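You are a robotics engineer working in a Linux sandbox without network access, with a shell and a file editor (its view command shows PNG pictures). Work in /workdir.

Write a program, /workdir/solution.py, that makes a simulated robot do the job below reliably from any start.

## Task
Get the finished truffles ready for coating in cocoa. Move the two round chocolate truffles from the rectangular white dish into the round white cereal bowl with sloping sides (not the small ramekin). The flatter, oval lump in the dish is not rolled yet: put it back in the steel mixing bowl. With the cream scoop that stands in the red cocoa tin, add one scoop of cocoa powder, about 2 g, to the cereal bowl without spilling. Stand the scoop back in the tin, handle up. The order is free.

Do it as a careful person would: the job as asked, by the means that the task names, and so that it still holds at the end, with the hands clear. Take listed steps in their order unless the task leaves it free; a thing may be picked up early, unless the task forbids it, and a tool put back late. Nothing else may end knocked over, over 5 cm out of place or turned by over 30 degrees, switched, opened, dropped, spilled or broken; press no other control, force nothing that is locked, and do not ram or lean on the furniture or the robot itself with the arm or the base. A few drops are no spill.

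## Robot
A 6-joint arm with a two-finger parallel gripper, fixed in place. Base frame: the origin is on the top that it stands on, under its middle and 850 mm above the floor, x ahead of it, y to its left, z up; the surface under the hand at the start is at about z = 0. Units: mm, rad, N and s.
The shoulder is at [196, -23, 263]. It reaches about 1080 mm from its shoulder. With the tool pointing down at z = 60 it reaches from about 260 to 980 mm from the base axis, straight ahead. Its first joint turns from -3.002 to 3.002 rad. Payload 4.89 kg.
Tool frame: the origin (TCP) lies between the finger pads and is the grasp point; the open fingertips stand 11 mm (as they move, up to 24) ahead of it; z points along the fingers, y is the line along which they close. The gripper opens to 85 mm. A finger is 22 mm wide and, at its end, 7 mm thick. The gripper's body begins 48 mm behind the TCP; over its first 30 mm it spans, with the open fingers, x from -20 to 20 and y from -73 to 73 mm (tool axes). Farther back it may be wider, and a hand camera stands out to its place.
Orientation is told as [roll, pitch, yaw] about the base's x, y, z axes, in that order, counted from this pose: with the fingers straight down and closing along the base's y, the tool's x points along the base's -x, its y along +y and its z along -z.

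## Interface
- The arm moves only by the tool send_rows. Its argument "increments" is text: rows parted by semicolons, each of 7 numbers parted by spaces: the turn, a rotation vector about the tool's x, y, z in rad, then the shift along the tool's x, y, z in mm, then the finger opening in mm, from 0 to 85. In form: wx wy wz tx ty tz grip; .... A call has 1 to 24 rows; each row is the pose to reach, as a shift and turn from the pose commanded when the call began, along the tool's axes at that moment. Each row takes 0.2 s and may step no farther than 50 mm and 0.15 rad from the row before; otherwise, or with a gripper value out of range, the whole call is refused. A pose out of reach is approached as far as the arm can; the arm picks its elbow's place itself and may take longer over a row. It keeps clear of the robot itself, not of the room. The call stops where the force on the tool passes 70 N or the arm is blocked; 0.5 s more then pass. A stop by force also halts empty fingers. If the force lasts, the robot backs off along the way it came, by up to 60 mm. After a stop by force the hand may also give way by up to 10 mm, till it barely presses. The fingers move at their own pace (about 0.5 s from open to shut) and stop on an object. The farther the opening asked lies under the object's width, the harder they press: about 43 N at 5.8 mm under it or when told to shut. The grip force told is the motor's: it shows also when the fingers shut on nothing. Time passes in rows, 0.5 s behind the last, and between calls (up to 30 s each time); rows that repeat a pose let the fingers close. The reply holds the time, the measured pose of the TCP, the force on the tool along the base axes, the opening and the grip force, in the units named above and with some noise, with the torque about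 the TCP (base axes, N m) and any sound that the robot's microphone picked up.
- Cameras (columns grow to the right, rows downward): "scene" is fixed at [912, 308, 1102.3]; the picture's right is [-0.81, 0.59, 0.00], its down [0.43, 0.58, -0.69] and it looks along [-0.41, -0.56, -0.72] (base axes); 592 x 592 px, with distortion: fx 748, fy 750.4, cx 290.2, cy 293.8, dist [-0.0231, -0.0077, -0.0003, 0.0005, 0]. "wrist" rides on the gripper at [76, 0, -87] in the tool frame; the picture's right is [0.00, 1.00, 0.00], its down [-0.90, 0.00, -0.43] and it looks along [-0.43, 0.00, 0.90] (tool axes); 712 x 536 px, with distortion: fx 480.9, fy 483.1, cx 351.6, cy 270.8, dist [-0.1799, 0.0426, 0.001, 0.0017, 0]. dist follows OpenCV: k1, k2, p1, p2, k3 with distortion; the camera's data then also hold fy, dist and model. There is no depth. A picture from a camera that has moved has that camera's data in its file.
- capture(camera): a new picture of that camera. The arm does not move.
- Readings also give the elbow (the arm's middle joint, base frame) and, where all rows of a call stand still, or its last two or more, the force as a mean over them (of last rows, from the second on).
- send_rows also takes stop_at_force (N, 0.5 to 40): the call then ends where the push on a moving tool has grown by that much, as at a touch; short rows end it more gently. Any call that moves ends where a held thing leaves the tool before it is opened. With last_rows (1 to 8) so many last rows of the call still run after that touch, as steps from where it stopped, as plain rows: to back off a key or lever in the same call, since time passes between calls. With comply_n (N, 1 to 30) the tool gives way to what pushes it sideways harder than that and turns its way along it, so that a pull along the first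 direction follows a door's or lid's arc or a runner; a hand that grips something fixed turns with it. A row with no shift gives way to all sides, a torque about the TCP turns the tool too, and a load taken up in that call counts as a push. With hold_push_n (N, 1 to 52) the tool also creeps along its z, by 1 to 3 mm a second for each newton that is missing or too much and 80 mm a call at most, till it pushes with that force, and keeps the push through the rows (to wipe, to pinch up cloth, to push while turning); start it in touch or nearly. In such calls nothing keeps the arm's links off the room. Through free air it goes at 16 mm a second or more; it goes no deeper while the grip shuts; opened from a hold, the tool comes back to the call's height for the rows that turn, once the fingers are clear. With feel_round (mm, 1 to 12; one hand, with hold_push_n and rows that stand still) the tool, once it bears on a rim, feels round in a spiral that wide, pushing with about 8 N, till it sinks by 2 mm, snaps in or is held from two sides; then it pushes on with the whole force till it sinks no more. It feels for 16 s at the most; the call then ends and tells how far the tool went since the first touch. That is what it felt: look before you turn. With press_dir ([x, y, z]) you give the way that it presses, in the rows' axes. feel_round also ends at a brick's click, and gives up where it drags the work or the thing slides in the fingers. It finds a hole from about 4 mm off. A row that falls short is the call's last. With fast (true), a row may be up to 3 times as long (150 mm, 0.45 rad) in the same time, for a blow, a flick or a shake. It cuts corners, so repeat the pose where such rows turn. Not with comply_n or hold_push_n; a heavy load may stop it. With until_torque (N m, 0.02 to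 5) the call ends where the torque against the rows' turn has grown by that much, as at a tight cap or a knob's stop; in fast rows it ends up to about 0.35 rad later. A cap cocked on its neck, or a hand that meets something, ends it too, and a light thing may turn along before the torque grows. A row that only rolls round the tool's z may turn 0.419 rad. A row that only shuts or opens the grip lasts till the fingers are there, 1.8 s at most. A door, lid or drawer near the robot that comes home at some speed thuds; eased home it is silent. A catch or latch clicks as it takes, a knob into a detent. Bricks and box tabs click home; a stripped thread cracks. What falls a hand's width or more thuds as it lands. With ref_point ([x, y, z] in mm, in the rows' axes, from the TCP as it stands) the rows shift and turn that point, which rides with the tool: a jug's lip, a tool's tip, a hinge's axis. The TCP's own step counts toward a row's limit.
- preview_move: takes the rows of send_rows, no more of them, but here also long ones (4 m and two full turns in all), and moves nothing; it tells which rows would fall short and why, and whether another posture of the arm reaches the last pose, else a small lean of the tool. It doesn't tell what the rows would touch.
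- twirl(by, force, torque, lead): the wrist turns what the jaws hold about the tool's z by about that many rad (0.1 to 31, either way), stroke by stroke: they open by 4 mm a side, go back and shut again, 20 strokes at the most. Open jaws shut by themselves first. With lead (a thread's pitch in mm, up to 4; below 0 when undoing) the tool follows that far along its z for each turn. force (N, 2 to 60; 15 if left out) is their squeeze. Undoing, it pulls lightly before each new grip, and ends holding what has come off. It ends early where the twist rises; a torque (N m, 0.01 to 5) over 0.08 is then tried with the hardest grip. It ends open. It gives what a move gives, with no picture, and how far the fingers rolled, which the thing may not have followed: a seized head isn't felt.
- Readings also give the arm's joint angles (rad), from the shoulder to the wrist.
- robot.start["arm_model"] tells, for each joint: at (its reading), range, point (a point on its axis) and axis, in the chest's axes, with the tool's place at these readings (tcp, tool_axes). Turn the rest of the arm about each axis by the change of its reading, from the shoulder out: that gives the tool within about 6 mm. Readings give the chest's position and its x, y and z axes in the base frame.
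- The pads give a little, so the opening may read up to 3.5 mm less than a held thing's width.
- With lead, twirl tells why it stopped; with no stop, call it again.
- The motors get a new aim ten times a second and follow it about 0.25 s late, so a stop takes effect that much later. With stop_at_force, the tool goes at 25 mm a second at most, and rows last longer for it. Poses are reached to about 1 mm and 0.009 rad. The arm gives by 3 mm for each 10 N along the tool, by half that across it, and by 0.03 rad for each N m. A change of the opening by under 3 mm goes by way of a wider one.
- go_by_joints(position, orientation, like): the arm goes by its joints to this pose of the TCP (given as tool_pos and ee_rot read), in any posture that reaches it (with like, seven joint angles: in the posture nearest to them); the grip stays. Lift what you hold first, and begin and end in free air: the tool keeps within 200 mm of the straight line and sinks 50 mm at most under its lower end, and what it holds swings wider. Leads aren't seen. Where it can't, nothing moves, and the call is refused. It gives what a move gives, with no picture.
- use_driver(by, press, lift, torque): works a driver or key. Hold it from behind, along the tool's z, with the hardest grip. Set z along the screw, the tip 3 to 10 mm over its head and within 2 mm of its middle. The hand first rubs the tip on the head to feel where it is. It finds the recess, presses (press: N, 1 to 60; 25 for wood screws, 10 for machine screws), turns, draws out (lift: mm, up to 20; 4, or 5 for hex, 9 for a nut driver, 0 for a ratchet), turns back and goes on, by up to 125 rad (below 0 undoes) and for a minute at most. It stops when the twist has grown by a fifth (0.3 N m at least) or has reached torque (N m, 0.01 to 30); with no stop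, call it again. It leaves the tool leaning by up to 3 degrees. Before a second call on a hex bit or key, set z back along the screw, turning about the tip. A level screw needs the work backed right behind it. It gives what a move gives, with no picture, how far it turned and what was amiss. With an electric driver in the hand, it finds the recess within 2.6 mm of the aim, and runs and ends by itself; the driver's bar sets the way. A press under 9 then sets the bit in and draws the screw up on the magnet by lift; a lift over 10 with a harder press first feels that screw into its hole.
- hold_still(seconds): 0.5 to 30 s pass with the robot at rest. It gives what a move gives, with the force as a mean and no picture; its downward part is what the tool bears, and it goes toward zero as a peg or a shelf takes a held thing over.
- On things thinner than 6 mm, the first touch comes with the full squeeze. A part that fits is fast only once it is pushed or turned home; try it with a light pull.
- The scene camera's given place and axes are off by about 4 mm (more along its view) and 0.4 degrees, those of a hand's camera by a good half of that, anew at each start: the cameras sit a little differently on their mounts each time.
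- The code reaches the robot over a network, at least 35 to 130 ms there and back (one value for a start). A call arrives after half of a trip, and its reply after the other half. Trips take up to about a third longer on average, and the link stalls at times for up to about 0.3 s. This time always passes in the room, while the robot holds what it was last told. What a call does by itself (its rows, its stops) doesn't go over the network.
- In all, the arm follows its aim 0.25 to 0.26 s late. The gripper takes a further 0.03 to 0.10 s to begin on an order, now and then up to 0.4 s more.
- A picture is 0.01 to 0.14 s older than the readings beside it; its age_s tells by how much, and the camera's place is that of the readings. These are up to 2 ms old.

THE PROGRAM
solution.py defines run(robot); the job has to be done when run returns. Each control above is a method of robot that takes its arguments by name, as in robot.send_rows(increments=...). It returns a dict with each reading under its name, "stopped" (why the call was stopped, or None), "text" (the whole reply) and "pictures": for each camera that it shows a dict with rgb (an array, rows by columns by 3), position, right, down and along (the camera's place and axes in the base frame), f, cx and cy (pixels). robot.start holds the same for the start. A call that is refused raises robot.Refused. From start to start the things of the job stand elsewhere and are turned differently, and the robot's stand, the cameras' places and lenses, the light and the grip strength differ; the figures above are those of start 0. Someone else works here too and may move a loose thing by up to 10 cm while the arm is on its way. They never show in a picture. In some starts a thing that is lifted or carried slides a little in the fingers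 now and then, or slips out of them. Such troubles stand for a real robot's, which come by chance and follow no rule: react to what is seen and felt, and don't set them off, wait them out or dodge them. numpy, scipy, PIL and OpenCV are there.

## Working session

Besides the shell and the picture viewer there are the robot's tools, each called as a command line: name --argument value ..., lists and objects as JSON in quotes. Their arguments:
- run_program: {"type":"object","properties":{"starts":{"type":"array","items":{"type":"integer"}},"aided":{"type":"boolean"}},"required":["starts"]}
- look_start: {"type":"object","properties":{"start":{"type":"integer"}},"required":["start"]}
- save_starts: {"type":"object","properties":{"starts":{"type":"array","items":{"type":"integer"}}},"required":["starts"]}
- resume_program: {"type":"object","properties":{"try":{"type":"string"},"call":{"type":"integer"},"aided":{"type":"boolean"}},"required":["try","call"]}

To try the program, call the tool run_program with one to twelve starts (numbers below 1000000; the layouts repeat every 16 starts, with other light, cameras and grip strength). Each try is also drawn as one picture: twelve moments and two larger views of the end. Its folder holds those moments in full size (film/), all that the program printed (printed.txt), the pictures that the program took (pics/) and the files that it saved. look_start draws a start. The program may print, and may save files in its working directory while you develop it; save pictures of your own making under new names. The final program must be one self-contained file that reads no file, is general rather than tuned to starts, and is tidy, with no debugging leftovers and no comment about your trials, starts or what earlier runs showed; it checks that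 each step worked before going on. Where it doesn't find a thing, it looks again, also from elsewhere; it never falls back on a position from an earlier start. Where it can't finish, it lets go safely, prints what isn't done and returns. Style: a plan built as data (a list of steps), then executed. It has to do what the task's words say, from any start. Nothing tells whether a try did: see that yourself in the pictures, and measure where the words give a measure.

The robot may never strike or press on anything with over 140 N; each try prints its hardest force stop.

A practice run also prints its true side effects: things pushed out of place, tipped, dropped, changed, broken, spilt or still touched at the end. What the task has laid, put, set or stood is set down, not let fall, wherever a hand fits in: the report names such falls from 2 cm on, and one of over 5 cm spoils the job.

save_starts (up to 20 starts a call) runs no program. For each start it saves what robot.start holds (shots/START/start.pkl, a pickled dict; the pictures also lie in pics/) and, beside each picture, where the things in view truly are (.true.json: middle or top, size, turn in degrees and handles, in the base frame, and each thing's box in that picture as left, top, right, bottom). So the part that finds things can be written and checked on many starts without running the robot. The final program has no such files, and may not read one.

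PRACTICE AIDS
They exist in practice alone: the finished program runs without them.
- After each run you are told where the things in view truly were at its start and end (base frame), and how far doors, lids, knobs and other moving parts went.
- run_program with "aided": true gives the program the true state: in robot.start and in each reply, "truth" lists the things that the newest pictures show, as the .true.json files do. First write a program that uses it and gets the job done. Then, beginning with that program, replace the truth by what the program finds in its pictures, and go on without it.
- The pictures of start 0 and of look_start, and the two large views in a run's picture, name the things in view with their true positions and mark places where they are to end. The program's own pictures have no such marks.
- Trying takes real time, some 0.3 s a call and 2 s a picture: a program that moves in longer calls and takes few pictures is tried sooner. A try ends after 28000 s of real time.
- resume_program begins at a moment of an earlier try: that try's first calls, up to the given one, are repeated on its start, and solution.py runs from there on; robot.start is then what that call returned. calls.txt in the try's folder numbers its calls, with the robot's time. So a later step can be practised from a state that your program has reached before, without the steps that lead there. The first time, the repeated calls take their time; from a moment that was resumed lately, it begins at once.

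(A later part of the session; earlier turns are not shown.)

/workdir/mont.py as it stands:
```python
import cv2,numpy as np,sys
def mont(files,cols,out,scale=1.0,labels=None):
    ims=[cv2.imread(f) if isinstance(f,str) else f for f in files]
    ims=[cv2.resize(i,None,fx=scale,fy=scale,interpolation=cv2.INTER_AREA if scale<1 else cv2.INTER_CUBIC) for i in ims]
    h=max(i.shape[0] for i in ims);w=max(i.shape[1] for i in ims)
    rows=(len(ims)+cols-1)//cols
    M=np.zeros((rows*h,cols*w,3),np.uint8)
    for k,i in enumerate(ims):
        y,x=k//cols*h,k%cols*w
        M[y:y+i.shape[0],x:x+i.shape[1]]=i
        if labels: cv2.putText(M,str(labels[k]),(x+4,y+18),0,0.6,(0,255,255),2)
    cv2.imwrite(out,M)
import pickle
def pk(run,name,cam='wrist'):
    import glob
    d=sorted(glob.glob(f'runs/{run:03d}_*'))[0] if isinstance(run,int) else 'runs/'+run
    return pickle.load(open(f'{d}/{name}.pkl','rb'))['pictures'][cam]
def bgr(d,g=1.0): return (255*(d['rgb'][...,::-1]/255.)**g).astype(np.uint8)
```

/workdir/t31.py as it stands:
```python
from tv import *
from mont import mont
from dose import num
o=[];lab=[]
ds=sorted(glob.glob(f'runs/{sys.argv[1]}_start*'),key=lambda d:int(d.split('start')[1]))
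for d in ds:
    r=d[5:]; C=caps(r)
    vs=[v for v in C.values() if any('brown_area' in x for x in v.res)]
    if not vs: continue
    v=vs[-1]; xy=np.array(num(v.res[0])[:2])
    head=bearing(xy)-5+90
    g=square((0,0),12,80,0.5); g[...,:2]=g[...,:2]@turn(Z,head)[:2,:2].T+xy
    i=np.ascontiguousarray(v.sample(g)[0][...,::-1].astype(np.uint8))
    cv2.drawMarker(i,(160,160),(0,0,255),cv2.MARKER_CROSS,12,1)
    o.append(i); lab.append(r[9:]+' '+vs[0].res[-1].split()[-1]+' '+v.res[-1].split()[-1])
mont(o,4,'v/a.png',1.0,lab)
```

run_program --starts '[312,313,314,315,316,317,318,319,320,321,322,323]'

```text
start 312: the program ran to its end; ended at 239 s after 137 calls; force stops 0; side effects: none; picture: runs/042_start312/film.png
truly, at the start (base frame, mm): chocolate truffle middle [688.0, -538.0, 20.0]; cereal bowl middle [612.0, -327.0, 34.0], turned -156.0 degrees; chocolate truffle middle [683.0, -588.0, 21.0]; truffle mix lump middle [633.0, -636.0, 16.0]; steel mixing bowl middle [247.0, -613.0, 55.0], turned 6.0 degrees; cream scoop middle [507.0, -150.0, 96.0], turned 180.0 degrees; red cocoa tin middle [530.0, -150.0, 74.0], turned -90.0 degrees; cocoa tin top [530.0, -150.0, 4.0], turned -90.0 degrees; wooden spatula middle [366.0, -249.0, 85.0], turned 10.0 degrees; food processor bowl middle [333.0, -261.0, 73.0], turned -155.0 degrees; sponge middle [330.0, 0.0, 16.0]
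truly, at the end (base frame, mm): chocolate truffle middle [607.0, -309.0, 23.0]; cereal bowl middle [612.0, -327.0, 34.0], turned -156.0 degrees; chocolate truffle middle [617.0, -342.0, 24.0]; truffle mix lump middle [267.0, -613.0, 37.0]; steel mixing bowl middle [247.0, -613.0, 55.0], turned 6.0 degrees; cream scoop middle [508.0, -149.0, 98.0], turned 174.0 degrees; red cocoa tin middle [530.0, -150.0, 74.0], turned -90.0 degrees; cocoa tin top [530.0, -150.0, 4.0], turned -90.0 degrees; wooden spatula middle [366.0, -249.0, 85.0], turned 10.0 degrees; food processor bowl middle [333.0, -261.0, 73.0], turned -155.0 degrees; sponge middle [330.0, 0.0, 16.0]
All done.

start 313: the program ran to its end; ended at 249 s after 143 calls; force stops 0; side effects: none; picture: runs/042_start313/film.png
truly, at the start (base frame, mm): chocolate truffle middle [688.0, -487.0, 20.0]; cereal bowl middle [635.0, -264.0, 34.0], turned -164.0 degrees; chocolate truffle middle [683.0, -537.0, 21.0]; truffle mix lump middle [633.0, -586.0, 16.0]; steel mixing bowl middle [320.0, -583.0, 55.0], turned 89.0 degrees; cream scoop middle [507.0, -100.0, 96.0], turned 180.0 degrees; red cocoa tin middle [530.0, -100.0, 74.0], turned -90.0 degrees; chocolate truffle mix middle [317.0, -581.0, 17.0]; wooden spatula middle [367.0, -199.0, 85.0], turned 10.0 degrees; food processor bowl middle [333.0, -211.0, 73.0], turned -155.0 degrees
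truly, at the end (base frame, mm): chocolate truffle middle [640.0, -279.0, 23.0]; cereal bowl middle [635.0, -264.0, 34.0], turned -165.0 degrees; chocolate truffle middle [630.0, -247.0, 24.0]; truffle mix lump middle [317.0, -596.0, 38.0]; steel mixing bowl middle [320.0, -583.0, 55.0], turned 89.0 degrees; cream scoop middle [508.0, -103.0, 97.0], turned -176.0 degrees; red cocoa tin middle [530.0, -100.0, 74.0], turned -90.0 degrees; chocolate truffle mix middle [317.0, -581.0, 16.0]; wooden spatula middle [367.0, -199.0, 85.0], turned 10.0 degrees; food processor bowl middle [333.0, -211.0, 73.0], turned -155.0 degrees
All done.

start 314: the program ran to its end; ended at 265 s after 156 calls; force stops 0; side effects: none; picture: runs/042_start314/film.png
truly, at the start (base frame, mm): chocolate truffle middle [688.0, -537.0, 20.0]; cereal bowl middle [615.0, -355.0, 34.0], turned 13.0 degrees; chocolate truffle middle [683.0, -587.0, 21.0]; truffle mix lump middle [633.0, -636.0, 16.0]; steel mixing bowl middle [283.0, -599.0, 55.0], turned 97.0 degrees; cream scoop middle [507.0, -150.0, 96.0], turned 180.0 degrees; red cocoa tin middle [530.0, -150.0, 74.0], turned -90.0 degrees; wooden spatula middle [367.0, -249.0, 85.0], turned 10.0 degrees; food processor bowl middle [333.0, -261.0, 73.0], turned -155.0 degrees
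truly, at the end (base frame, mm): chocolate truffle middle [609.0, -341.0, 23.0]; cereal bowl middle [615.0, -356.0, 34.0], turned 12.0 degrees; chocolate truffle middle [621.0, -375.0, 24.0]; truffle mix lump middle [277.0, -595.0, 41.0]; steel mixing bowl middle [283.0, -599.0, 55.0], turned 97.0 degrees; cream scoop middle [508.0, -152.0, 97.0], turned 176.0 degrees; red cocoa tin middle [530.0, -150.0, 74.0], turned -90.0 degrees; wooden spatula middle [367.0, -249.0, 85.0], turned 10.0 degrees; food processor bowl middle [333.0, -261.0, 73.0], turned -155.0 degrees
All done.

start 315: the program ran to its end; ended at 244 s after 143 calls; force stops 0; side effects: none; picture: runs/042_start315/film.png
truly, at the start (base frame, mm): chocolate truffle middle [688.0, -437.0, 20.0]; cereal bowl middle [667.0, -243.0, 34.0], turned 84.0 degrees; chocolate truffle middle [683.0, -487.0, 21.0]; truffle mix lump middle [633.0, -536.0, 16.0]; steel mixing bowl middle [285.0, -509.0, 55.0], turned -75.0 degrees; cream scoop middle [507.0, -50.0, 96.0], turned 180.0 degrees; red cocoa tin middle [530.0, -50.0, 74.0], turned -90.0 degrees; sponge middle [330.0, 100.0, 16.0]; wooden spatula middle [367.0, -149.0, 85.0], turned 10.0 degrees
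truly, at the end (base frame, mm): chocolate truffle middle [657.0, -227.0, 23.0]; cereal bowl middle [667.0, -243.0, 34.0], turned 84.0 degrees; chocolate truffle middle [675.0, -258.0, 24.0]; truffle mix lump middle [286.0, -511.0, 41.0]; steel mixing bowl middle [285.0, -509.0, 55.0], turned -75.0 degrees; cream scoop middle [507.0, -50.0, 97.0], turned 174.0 degrees; red cocoa tin middle [530.0, -50.0, 74.0], turned -90.0 degrees; sponge middle [330.0, 100.0, 16.0]; wooden spatula middle [367.0, -149.0, 85.0], turned 10.0 degrees
All done.

start 316: the program ran to its end; ended at 265 s after 144 calls; force stops 0; side effects: none; picture: runs/042_start316/film.png
truly, at the start (base frame, mm): chocolate truffle middle [688.0, -487.0, 20.0]; cereal bowl middle [587.0, -306.0, 34.0], turned -104.0 degrees; chocolate truffle middle [683.0, -537.0, 21.0]; truffle mix lump middle [633.0, -586.0, 16.0]; steel mixing bowl middle [298.0, -585.0, 55.0], turned -70.0 degrees; cream scoop middle [507.0, -100.0, 96.0], turned 180.0 degrees; red cocoa tin middle [530.0, -100.0, 74.0], turned -90.0 degrees; wooden spatula middle [367.0, -199.0, 85.0], turned 10.0 degrees; food processor bowl middle [333.0, -211.0, 73.0], turned -155.0 degrees; chocolate truffle mix middle [301.0, -586.0, 17.0]; white ceramic dish middle [637.0, -574.0, 26.0], turned -91.0 degrees
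truly, at the end (base frame, mm): chocolate truffle middle [665.0, -284.0, 23.0]; cereal bowl middle [671.0, -302.0, 34.0], turned -100.0 degrees; chocolate truffle middle [676.0, -318.0, 24.0]; truffle mix lump middle [295.0, -580.0, 39.0]; steel mixing bowl middle [298.0, -585.0, 55.0], turned -70.0 degrees; cream scoop middle [508.0, -98.0, 97.0], turned 177.0 degrees; red cocoa tin middle [531.0, -98.0, 76.0], turned -88.0 degrees; wooden spatula middle [367.0, -199.0, 85.0], turned 10.0 degrees; food processor bowl middle [333.0, -211.0, 73.0], turned -155.0 degrees; chocolate truffle mix middle [301.0, -586.0, 16.0]; white ceramic dish middle [637.0, -574.0, 26.0], turned -91.0 degrees
add a scoop of cocoa to the cereal bowl: the cocoa tin is not where it was
All done.

start 317: the program ran to its end; ended at 286 s after 159 calls; force stops 0; side effects: none; picture: runs/042_start317/film.png
truly, at the start (base frame, mm): chocolate truffle middle [688.0, -488.0, 20.0]; cereal bowl middle [597.0, -264.0, 34.0], turned 133.0 degrees; chocolate truffle middle [683.0, -538.0, 21.0]; truffle mix lump middle [633.0, -586.0, 16.0]; steel mixing bowl middle [313.0, -552.0, 55.0], turned -67.0 degrees; cream scoop middle [507.0, -100.0, 96.0], turned 180.0 degrees; red cocoa tin middle [530.0, -100.0, 74.0], turned -90.0 degrees; chocolate truffle mix middle [316.0, -553.0, 17.0]
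truly, at the end (base frame, mm): chocolate truffle middle [602.0, -278.0, 23.0]; cereal bowl middle [597.0, -264.0, 34.0], turned 132.0 degrees; chocolate truffle middle [592.0, -246.0, 24.0]; truffle mix lump middle [325.0, -565.0, 36.0]; steel mixing bowl middle [313.0, -552.0, 55.0], turned -67.0 degrees; cream scoop middle [508.0, -100.0, 99.0], turned -178.0 degrees; red cocoa tin middle [530.0, -100.0, 74.0], turned -90.0 degrees; chocolate truffle mix middle [316.0, -553.0, 16.0]
All done.

start 318: the program ran to its end; ended at 255 s after 149 calls; force stops 0; side effects: none; picture: runs/042_start318/film.png
truly, at the start (base frame, mm): chocolate truffle middle [688.0, -487.0, 20.0]; cereal bowl middle [571.0, -263.0, 34.0], turned 99.0 degrees; chocolate truffle middle [683.0, -537.0, 21.0]; truffle mix lump middle [633.0, -586.0, 16.0]; steel mixing bowl middle [316.0, -599.0, 55.0], turned -101.0 degrees; cream scoop middle [507.0, -100.0, 96.0], turned 180.0 degrees; red cocoa tin middle [530.0, -100.0, 74.0], turned -90.0 degrees; wooden spatula middle [367.0, -199.0, 85.0], turned 10.0 degrees; food processor bowl middle [333.0, -211.0, 73.0], turned -155.0 degrees; white ceramic dish middle [637.0, -574.0, 26.0], turned -91.0 degrees; chocolate truffle mix middle [318.0, -601.0, 17.0]
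truly, at the end (base frame, mm): chocolate truffle middle [568.0, -248.0, 23.0]; cereal bowl middle [572.0, -264.0, 34.0], turned 100.0 degrees; chocolate truffle middle [576.0, -282.0, 24.0]; truffle mix lump middle [321.0, -593.0, 38.0]; steel mixing bowl middle [316.0, -599.0, 55.0], turned -101.0 degrees; cream scoop middle [508.0, -98.0, 99.0], turned -180.0 degrees; red cocoa tin middle [530.0, -100.0, 74.0], turned -90.0 degrees; wooden spatula middle [367.0, -199.0, 85.0], turned 10.0 degrees; food processor bowl middle [333.0, -211.0, 73.0], turned -155.0 degrees; white ceramic dish middle [637.0, -574.0, 26.0], turned -91.0 degrees; chocolate truffle mix middle [318.0, -601.0, 16.0]
put the lump back in the mixing bowl: the piece is not between the fingers
All done.

start 319: the program ran to its end; ended at 233 s after 132 calls; force stops 0; side effects: none; picture: runs/042_start319/film.png
truly, at the start (base frame, mm): chocolate truffle middle [688.0, -488.0, 20.0]; cereal bowl middle [647.0, -324.0, 34.0], turned -80.0 degrees; chocolate truffle middle [683.0, -538.0, 21.0]; truffle mix lump middle [633.0, -586.0, 16.0]; steel mixing bowl middle [165.0, -553.0, 55.0], turned 97.0 degrees; cream scoop middle [507.0, -100.0, 96.0], turned 180.0 degrees; red cocoa tin middle [530.0, -100.0, 74.0], turned -90.0 degrees; wooden spatula middle [366.0, -199.0, 85.0], turned 10.0 degrees; food processor bowl middle [333.0, -211.0, 73.0], turned -155.0 degrees; chocolate truffle mix middle [162.0, -552.0, 17.0]
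truly, at the end (base frame, mm): chocolate truffle middle [648.0, -306.0, 23.0]; cereal bowl middle [650.0, -323.0, 34.0], turned -81.0 degrees; chocolate truffle middle [653.0, -341.0, 24.0]; truffle mix lump middle [167.0, -567.0, 37.0]; steel mixing bowl middle [165.0, -553.0, 55.0], turned 97.0 degrees; cream scoop middle [508.0, -101.0, 98.0], turned 178.0 degrees; red cocoa tin middle [530.0, -100.0, 74.0], turned -90.0 degrees; wooden spatula middle [366.0, -199.0, 85.0], turned 10.0 degrees; food processor bowl middle [333.0, -211.0, 73.0], turned -155.0 degrees; chocolate truffle mix middle [162.0, -552.0, 16.0]
All done.

start 320: the program ran to its end; ended at 244 s after 138 calls; force stops 0; side effects: none; picture: runs/042_start320/film.png
truly, at the start (base frame, mm): chocolate truffle middle [688.0, -537.0, 20.0]; cereal bowl middle [636.0, -379.0, 34.0], turned 5.0 degrees; chocolate truffle middle [683.0, -587.0, 21.0]; truffle mix lump middle [633.0, -636.0, 16.0]; steel mixing bowl middle [248.0, -574.0, 55.0], turned 81.0 degrees; cream scoop middle [507.0, -150.0, 96.0], turned 180.0 degrees; red cocoa tin middle [530.0, -150.0, 74.0], turned -90.0 degrees; wooden spatula middle [367.0, -249.0, 85.0], turned 10.0 degrees; food processor bowl middle [333.0, -261.0, 73.0], turned -155.0 degrees
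truly, at the end (base frame, mm): chocolate truffle middle [633.0, -362.0, 23.0]; cereal bowl middle [636.0, -379.0, 34.0], turned 5.0 degrees; chocolate truffle middle [638.0, -397.0, 24.0]; truffle mix lump middle [246.0, -574.0, 40.0]; steel mixing bowl middle [248.0, -574.0, 55.0], turned 80.0 degrees; cream scoop middle [507.0, -149.0, 97.0], turned 175.0 degrees; red cocoa tin middle [530.0, -150.0, 74.0], turned -90.0 degrees; wooden spatula middle [367.0, -249.0, 85.0], turned 10.0 degrees; food processor bowl middle [333.0, -261.0, 73.0], turned -155.0 degrees
All done.

start 321: the program ran to its end; ended at 248 s after 140 calls; force stops 0; side effects: none; picture: runs/042_start321/film.png
truly, at the start (base frame, mm): chocolate truffle middle [688.0, -537.0, 20.0]; cereal bowl middle [686.0, -288.0, 34.0], turned -8.0 degrees; chocolate truffle middle [683.0, -587.0, 21.0]; truffle mix lump middle [633.0, -636.0, 16.0]; steel mixing bowl middle [280.0, -658.0, 55.0], turned 179.0 degrees; cream scoop middle [507.0, -150.0, 96.0], turned 180.0 degrees; red cocoa tin middle [530.0, -150.0, 74.0], turned -90.0 degrees; wooden spatula middle [367.0, -249.0, 85.0], turned 10.0 degrees; food processor bowl middle [333.0, -261.0, 73.0], turned -155.0 degrees; chocolate truffle mix middle [278.0, -661.0, 17.0]
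truly, at the end (base frame, mm): chocolate truffle middle [679.0, -272.0, 23.0]; cereal bowl middle [686.0, -289.0, 34.0], turned -9.0 degrees; chocolate truffle middle [691.0, -306.0, 24.0]; truffle mix lump middle [293.0, -659.0, 37.0]; steel mixing bowl middle [280.0, -658.0, 55.0], turned 179.0 degrees; cream scoop middle [509.0, -151.0, 98.0], turned -180.0 degrees; red cocoa tin middle [530.0, -150.0, 74.0], turned -90.0 degrees; wooden spatula middle [367.0, -249.0, 85.0], turned 10.0 degrees; food processor bowl middle [333.0, -261.0, 73.0], turned -155.0 degrees; chocolate truffle mix middle [278.0, -661.0, 16.0]
All done.

start 322: the program ran to its end; ended at 287 s after 163 calls; force stops 0; side effects: none; picture: runs/042_start322/film.png
truly, at the start (base frame, mm): chocolate truffle middle [688.0, -488.0, 20.0]; cereal bowl middle [628.0, -304.0, 34.0], turned -97.0 degrees; chocolate truffle middle [683.0, -538.0, 21.0]; truffle mix lump middle [633.0, -586.0, 16.0]; steel mixing bowl middle [151.0, -516.0, 55.0], turned 85.0 degrees; cream scoop middle [507.0, -100.0, 96.0], turned 180.0 degrees; red cocoa tin middle [530.0, -100.0, 74.0], turned -90.0 degrees
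truly, at the end (base frame, mm): chocolate truffle middle [624.0, -287.0, 23.0]; cereal bowl middle [628.0, -304.0, 34.0], turned -97.0 degrees; chocolate truffle middle [632.0, -322.0, 24.0]; truffle mix lump middle [151.0, -524.0, 38.0]; steel mixing bowl middle [151.0, -516.0, 55.0], turned 85.0 degrees; cream scoop middle [508.0, -101.0, 98.0], turned -179.0 degrees; red cocoa tin middle [530.0, -100.0, 74.0], turned -90.0 degrees
All done.

start 323: the program ran to its end; ended at 285 s after 159 calls; force stops 0; side effects: none; picture: runs/042_start323/film.png
truly, at the start (base frame, mm): chocolate truffle middle [688.0, -538.0, 20.0]; cereal bowl middle [684.0, -234.0, 34.0], turned -177.0 degrees; chocolate truffle middle [683.0, -588.0, 21.0]; truffle mix lump middle [633.0, -636.0, 16.0]; steel mixing bowl middle [342.0, -577.0, 55.0], turned 94.0 degrees; cream scoop middle [507.0, -150.0, 96.0], turned 180.0 degrees; red cocoa tin middle [530.0, -150.0, 74.0], turned -90.0 degrees
truly, at the end (base frame, mm): chocolate truffle middle [676.0, -220.0, 23.0]; cereal bowl middle [684.0, -234.0, 34.0], turned -176.0 degrees; chocolate truffle middle [695.0, -253.0, 24.0]; truffle mix lump middle [342.0, -584.0, 38.0]; steel mixing bowl middle [342.0, -577.0, 55.0], turned 94.0 degrees; cream scoop middle [508.0, -151.0, 99.0], turned -177.0 degrees; red cocoa tin middle [530.0, -150.0, 74.0], turned -90.0 degrees
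All done.
```

```bash
cd /workdir; awk '/== add a scoop/{f=1} /== see the cocoa/{f=0} f' runs/042_start316/log.txt | cut -c1-140 | head -44; echo; awk '/== put the lump/{f=1} f' runs/042_start318/log.txt | head -16 | cut -c1-140;  echo; grep -n "stopped" runs/042_start319/log.txt | cut -c1-140; python3 t31.py 042
```

```text
== add a scoop of cocoa to the cereal bowl
94 164.8 [539.6, -118.3, 271.0] [  0.2   0.1 -56.6] c 50.0 w 50.5 0.0 F [0.3, 0.2, 0.5] rows 13  
95 capture wrist
    find_vessel cocoa tin [529.8 -99.1] s1.006
    find_ring [492.37 -98.96 169.46] 0.14 0.55
96 169.1 [471.1, -99.2, 255.8] [-0.3  0.1  0.1] c 85.0 w 85.1 0.1 F [-1.2, 0.1, -0.2] rows 10  
97 capture wrist
    confirm cocoa tin [0.7 0.1] 0.95
    find_ring [492.37 -98.94 168.89] 0.35 0.77
98 175.9 [470.2, -100.1, 253.3] [ 15.2   0.4 -90. ] c 40.0 w 39.8 0.0 F [-0.9, -0.2, -0.1] rows 15  
99 capture wrist
    confirm cocoa tin [ 0.3 -0.2] 0.95
100 180.3 [489.0, -100.5, 181.1] [ 14.9   0.  -89.4] c 40.0 w 39.8 0.0 F [0.2, -0.4, 0.3] rows 18 3 
101 181.9 [489.0, -100.5, 181.4] [ 15.    0.  -89.4] c 0.0 w 8.5 40.3 F [0.1, -0.5, 1.2] rows 3  
102 187.0 [500.9, -97.3, 330.9] [ 11.9   0.  -89.9] c 0.0 w 8.5 41.3 F [0.0, -0.8, -0.4] rows 22  
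103 188.4 [480.2, -90.4, 335.7] [ 14.7   0.2 -89.4] c 0.0 w 8.5 40.5 F [-0.6, 0.2, 0.0] rows 4  
104 capture wrist
    confirm cocoa tin [1.3 6.7] 0.94
105 189.9 [480.2, -90.4, 335.6] [ 14.7   0.2 -89.4] c 0.0 w 8.5 40.4 F [-0.2, 0.2, -0.6] rows 3  
106 191.3 [479.8, -89.6, 355.9] [ 14.7   0.2 -89.4] c 0.0 w 8.5 41.0 F [1.3, 0.0, -0.7] rows 4  
107 193.2 [448.2, -99.5, 338.4] [ 29.9   0.1 -89.7] c 0.0 w 8.5 41.0 F [-0.1, 0.2, -0.2] rows 6  
108 capture wrist
    find_vessel cocoa tin [531.6 -92.1] s1.005
109 195.4 [480.5, -84.3, 335.9] [ 15.4   0.4 -89.3] c 0.0 w 8.5 40.5 F [0.1, -0.1, -0.9] rows 7  
110 capture wrist
    confirm cocoa tin [-0.5  0. ] 0.98
    find_cup [  1.11   1.13 162.01]
    heap_on_cup 162.75
111 197.9 [453.5, -91.4, 340.4] [ 29.8  -0.5 -89.9] c 0.0 w 8.5 41.0 F [0.9, 0.3, 0.2] rows 8  
112 202.2 [628.6, -372.1, 336.5] [ 30.4  -0.7 -29.6] c 0.0 w 8.5 40.9 F [0.2, -0.4, -0.2] rows 18  
113 capture wrist
    find_vessel cereal bowl [ 670.5 -301.6] s1.001
    find_pieces ([ 664.2 -284.1] 35.0x32.8 a-9 s0.24) ([ 676.4 -317.7] 32.0x29.8 a45 s0.34)
114 205.9 [611.4, -381.5, 255.0] [ 29.9  -0.1 -29.1] c 0.0 w 8.5 40.6 F [-0.4, 0.4, 0.3] rows 10  
115 capture wrist
    confirm cereal bowl [0.1 0.2] 0.89
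116 209.5 [610.7, -380.8, 199.0] [ 29.8  -0.1 -29.6] c 0.0 w 8.5 40.9 F [-0.7, 0.8, 0.7] rows 14 2 
117 capture wrist
    confirm cereal bowl [ 0.2 -0.2] 0.8
118 212.1 [650.2, -311.0, 223.6] [  0.2  -0.4 -29.1] c 0.0 w 8.5 40.9 F [-0.3, -1.1, -1.1] rows 9  
119 capture wrist
    confirm cereal bowl [0.6 0.6] 0.88
120 215.4 [705.4, -209.3, 174.9] [-44.9  -0.3 -29. ] c 0.0 w 8.5 41.0 F [0.0, -0.3, -0.3] rows 12  
122 capture wrist

== put the lump back in the mixing bowl
8 27.1 [632.6, -564.5, 301.5] [  0.1   0.  -88.2] c 85.0 w 85.0 0.0 F [0.4, -1.3, -0.2] rows 11  
9 capture wrist
    find_vessel dish [ 638.  -573.9] s0.999
    find_pieces ([ 684.3 -538.1] 32.2x30.9 a81 s0.35) ([ 633.2 -584.6] 43.4x29.0 a-70 s0.34) ([ 689.6 -488.2] 34.0x32.5 a62 s0.44)
10 30.6 [631.8, -586.2, 132.8] [  0.1  -0.1 -70.7] c 45.0 w 45.5 0.1 F [-0.4, 0.0, 0.1] rows 6  
11 capture wrist
    find_pieces ([ 632.9 -585.7] 43.8x29.8 a-72 s0.29)
12 32.0 [631.9, -586.2, 102.2] [  0.1  -0.1 -70.3] c 45.0 w 45.5 0.0 F [-0.6, -0.1, 0.4] rows 3  
13 34.5 [631.9, -585.5, 63.2] [ -0.2   0.3 -70.3] c 45.0 w 45.5 0.2 F [0.4, -0.4, -0.4] rows 10 4 
14 capture wrist
    piece_in_hand None
15 35.8 [631.9, -585.5, 63.2] [ -0.3   0.3 -70.3] c 45.0 w 45.5 0.0 F [-0.3, 0.2, 1.2] rows 3  
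16 38.0 [631.2, -585.3, 129.6] [ -0.2   0.3 -70.3] c 45.0 w 45.5 0.1 F [0.3, -0.6, 0.4] rows 8  
17 39.3 [631.2, -585.3, 129.5] [ -0.3   0.3 -70.3] c 50.0 w 50.0 0.1 F [0.4, -0.6, -0.9] rows 3  
18 41.3 [635.3, -547.6, 304.3] [  0.3   0.  -87. ] c 50.0 w 50.0 0.0 F [-0.4, -0.2, -0.5] rows 7  

46:25 52.7 [164.4, -558.7, 52.6] [  -0.1    0.1 -117.4] c 24.9 w 25.2 0.2 F [-0.7, -0.1, 0.1] rows 6 2.5 stopped in row 3: the force on the 
199:119 208.3 [493.5, -99.5, 180.5] [ 14.2  -0.3 -89.7] c 0.0 w 8.5 40.7 F [-1.2, -0.3, 1.2] rows 20 3 stopped in row 20: the force on the t
```

View /workdir/v/a.png

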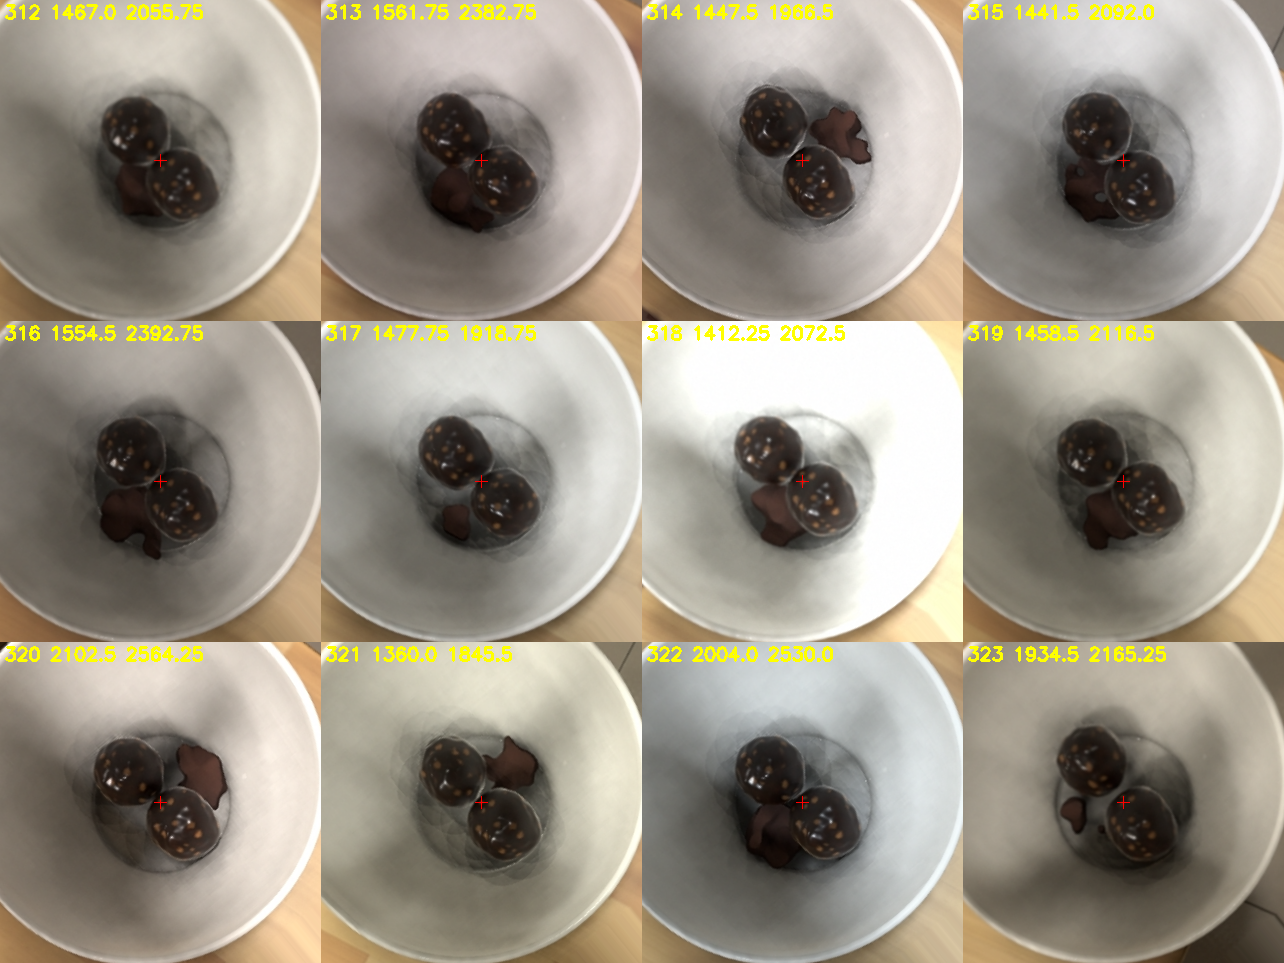

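```bash
cd /workdir && ls && cat mk.sh && wc -l p1_head.py p2_vision.py p3_arm.py p4_job.py && cat p1_head.py
```

```text
__pycache__
area.py
dev.py
dev_air.py
dev_dip.py
dev_dose.py
dev_force.py
dev_grip.py
dev_grip2.py
dev_pre.py
dev_probe.py
dev_scale.py
dev_shed.py
dips.py
dose.py
e1.py
ed.py
endpics.py
exp1.py
exp2.py
exp3.py
exp4.py
exp5.py
exp6.py
exp7.py
exp8.py
grips.py
gs.py
gs2.py
keys.py
lib.py
mk.sh
mont.py
p1_head.py
p2_vision.py
p3_arm.py
p4_job.py
pics
rad.py
runs
sa.py
sc.py
shots
solution.py
start0
t1.py
t10.py
t11.py
t12.py
t13.py
t2.py
t20.py
t21.py
t22.py
t3.py
t30.py
t31.py
t32.py
t33.py
t34.py
t35.py
t36.py
t37.py
t38.py
t39.py
t4.py
t40.py
t41.py
t42.py
t43.py
t44.py
t45.py
t5.py
t6.py
t7.py
t8.py
t9.py
tv.py
v
#!/bin/bash
cd /workdir; cat p1_head.py p2_vision.py p3_arm.py p4_job.py "$@" > solution.py; python3 -m py_compile solution.py && python3 -m pyflakes solution.py 2>/dev/null; wc -l solution.py
  117 p1_head.py
  318 p2_vision.py
  115 p3_arm.py
  586 p4_job.py
 1136 total
"""Sort the truffles and the lump into their bowls and add a scoop of cocoa.

The job is the list PLAN at the end of this file. Lengths are in mm, angles in
degrees and places in the base frame, unless a name says otherwise.
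"""
from contextlib import suppress
from dataclasses import dataclass, replace
from itertools import chain, product

import cv2
import numpy as np
from scipy.ndimage import grey_opening, median_filter
from scipy.spatial.transform import Rotation

X, Y, Z = np.eye(3)


class Trouble(Exception):
    """A step did not go as it should."""


class OutOfReach(Trouble):
    """The arm fell short of its aim."""


def turn(axis, degrees):
    return Rotation.from_rotvec(np.radians(degrees) * axis).as_matrix()


def bearing(vector):
    return np.degrees(np.arctan2(vector[1], vector[0]))


def toward(degrees):
    return np.array([np.cos(np.radians(degrees)), np.sin(np.radians(degrees))])


def wrap(degrees):
    return (degrees + 180) % 360 - 180


def at(xy, z):
    return np.array([xy[0], xy[1], z], float)


def apart(a, b):
    return float(np.linalg.norm(np.subtract(a, b)))


# ------------------------------------------------------------------ the things

@dataclass(frozen=True, eq=False)
class Vessel:
    """An open vessel whose rim is a rounded rectangle (or a circle)."""
    name: str
    half: tuple            # half length and half width of the rim
    corner: float          # radius of the rim's corners
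    height: float
    top: float             # height of the tallest thing that stands in it
    floor: float           # height of the floor inside
    floor_inset: float     # from the rim's outer edge to the edge of the floor
    brightness: tuple      # range of the inside's brightness
    saturation: tuple      # range of the inside's colour saturation
    xy: np.ndarray = None
    angle: float = 0.0
    scale: float = 1.0     # size as seen over true size

    @property
    def is_round(self):
        return self.half[0] == self.corner

    def outline(self):
        """Evenly spaced points of the rim in its own axes, and their normals."""
        angles = np.linspace(0, 2 * np.pi, 240, endpoint=False) + np.pi / 240
        normals = np.c_[np.cos(angles), np.sin(angles)]
        dense = np.sign(normals) * np.subtract(self.half, self.corner) + self.corner * normals
        dense = np.vstack([dense, dense[0]])
        length = np.r_[0, np.cumsum(np.linalg.norm(np.diff(dense, axis=0), axis=1))]
        even = np.linspace(0, length[-1], 120, endpoint=False)
        points = np.c_[np.interp(even, length, dense[:, 0]), np.interp(even, length, dense[:, 1])]
        along = np.roll(points, -1, 0) - np.roll(points, 1, 0)
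        along /= np.linalg.norm(along, axis=1, keepdims=True)
        return points, np.c_[along[:, 1], -along[:, 0]]

    def outside(self, points):
        """How far points lie outside the rim, seen from above (below 0: inside)."""
        local = (np.asarray(points)[..., :2] - self.xy) @ turn(Z, self.angle)[:2, :2]
        over = np.abs(local) - np.subtract(self.half, self.corner)
        return np.linalg.norm(np.maximum(over, 0), axis=-1) + np.minimum(over.max(-1), 0) - self.corner

    def clearance(self, points, inside):
        """Rough distance to the sloping wall from points that are to stay inside it, or outside."""
        depth = np.clip((self.height - points[:, 2]) / (self.height - self.floor), 0, 1)
        outside, slope = self.outside(points), self.floor_inset - 6
        sideways = -outside - 6 - depth * slope if inside else outside + depth ** 2 * slope
        above = points[:, 2] - self.height
        return np.where(above > 0, np.hypot(np.maximum(sideways, 0), above), sideways)


DISH = Vessel("dish", (136, 113), 30, 52, 52, 4, 30, (105, 255), (0, 0.3))
BOWL = Vessel("cereal bowl", (74.8, 74.8), 74.8, 68, 68, 7, 42, (120, 255), (0, 0.3))
STEEL = Vessel("mixing bowl", (122, 122), 122, 110, 110, 7, 60, (45, 200), (0, 0.3))
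TIN = Vessel("cocoa tin", (38.5, 38.5), 38.5, 148, 192, 4, 6, (0, 55), (0.25, 1))
PROCESSOR = Vessel("food processor bowl", (97, 97), 97, 147, 170, 4, 15, (50, 255), (0.25, 1))
VESSELS = (DISH, BOWL, STEEL, TIN, PROCESSOR)

TRUFFLES = 2
TRUFFLE_RADIUS = 16
LUMP_ELONGATION = 1.28  # length over width; the rolled truffles stay below it

RING_RADIUS = 14.5      # of the middle line of the ring that ends the scoop's handle
RING_TUBE = 5.0
CUP_REACH = 150.0       # from the middle of the ring to the middle of the cup
CUP_RADIUS = 21

CAMERA_OUT, CAMERA_BACK = 76, 87    # the wrist camera's place from the TCP
FINGERTIP_ROW = 0.58                # share of the wrist picture's height that the fingers leave free
```

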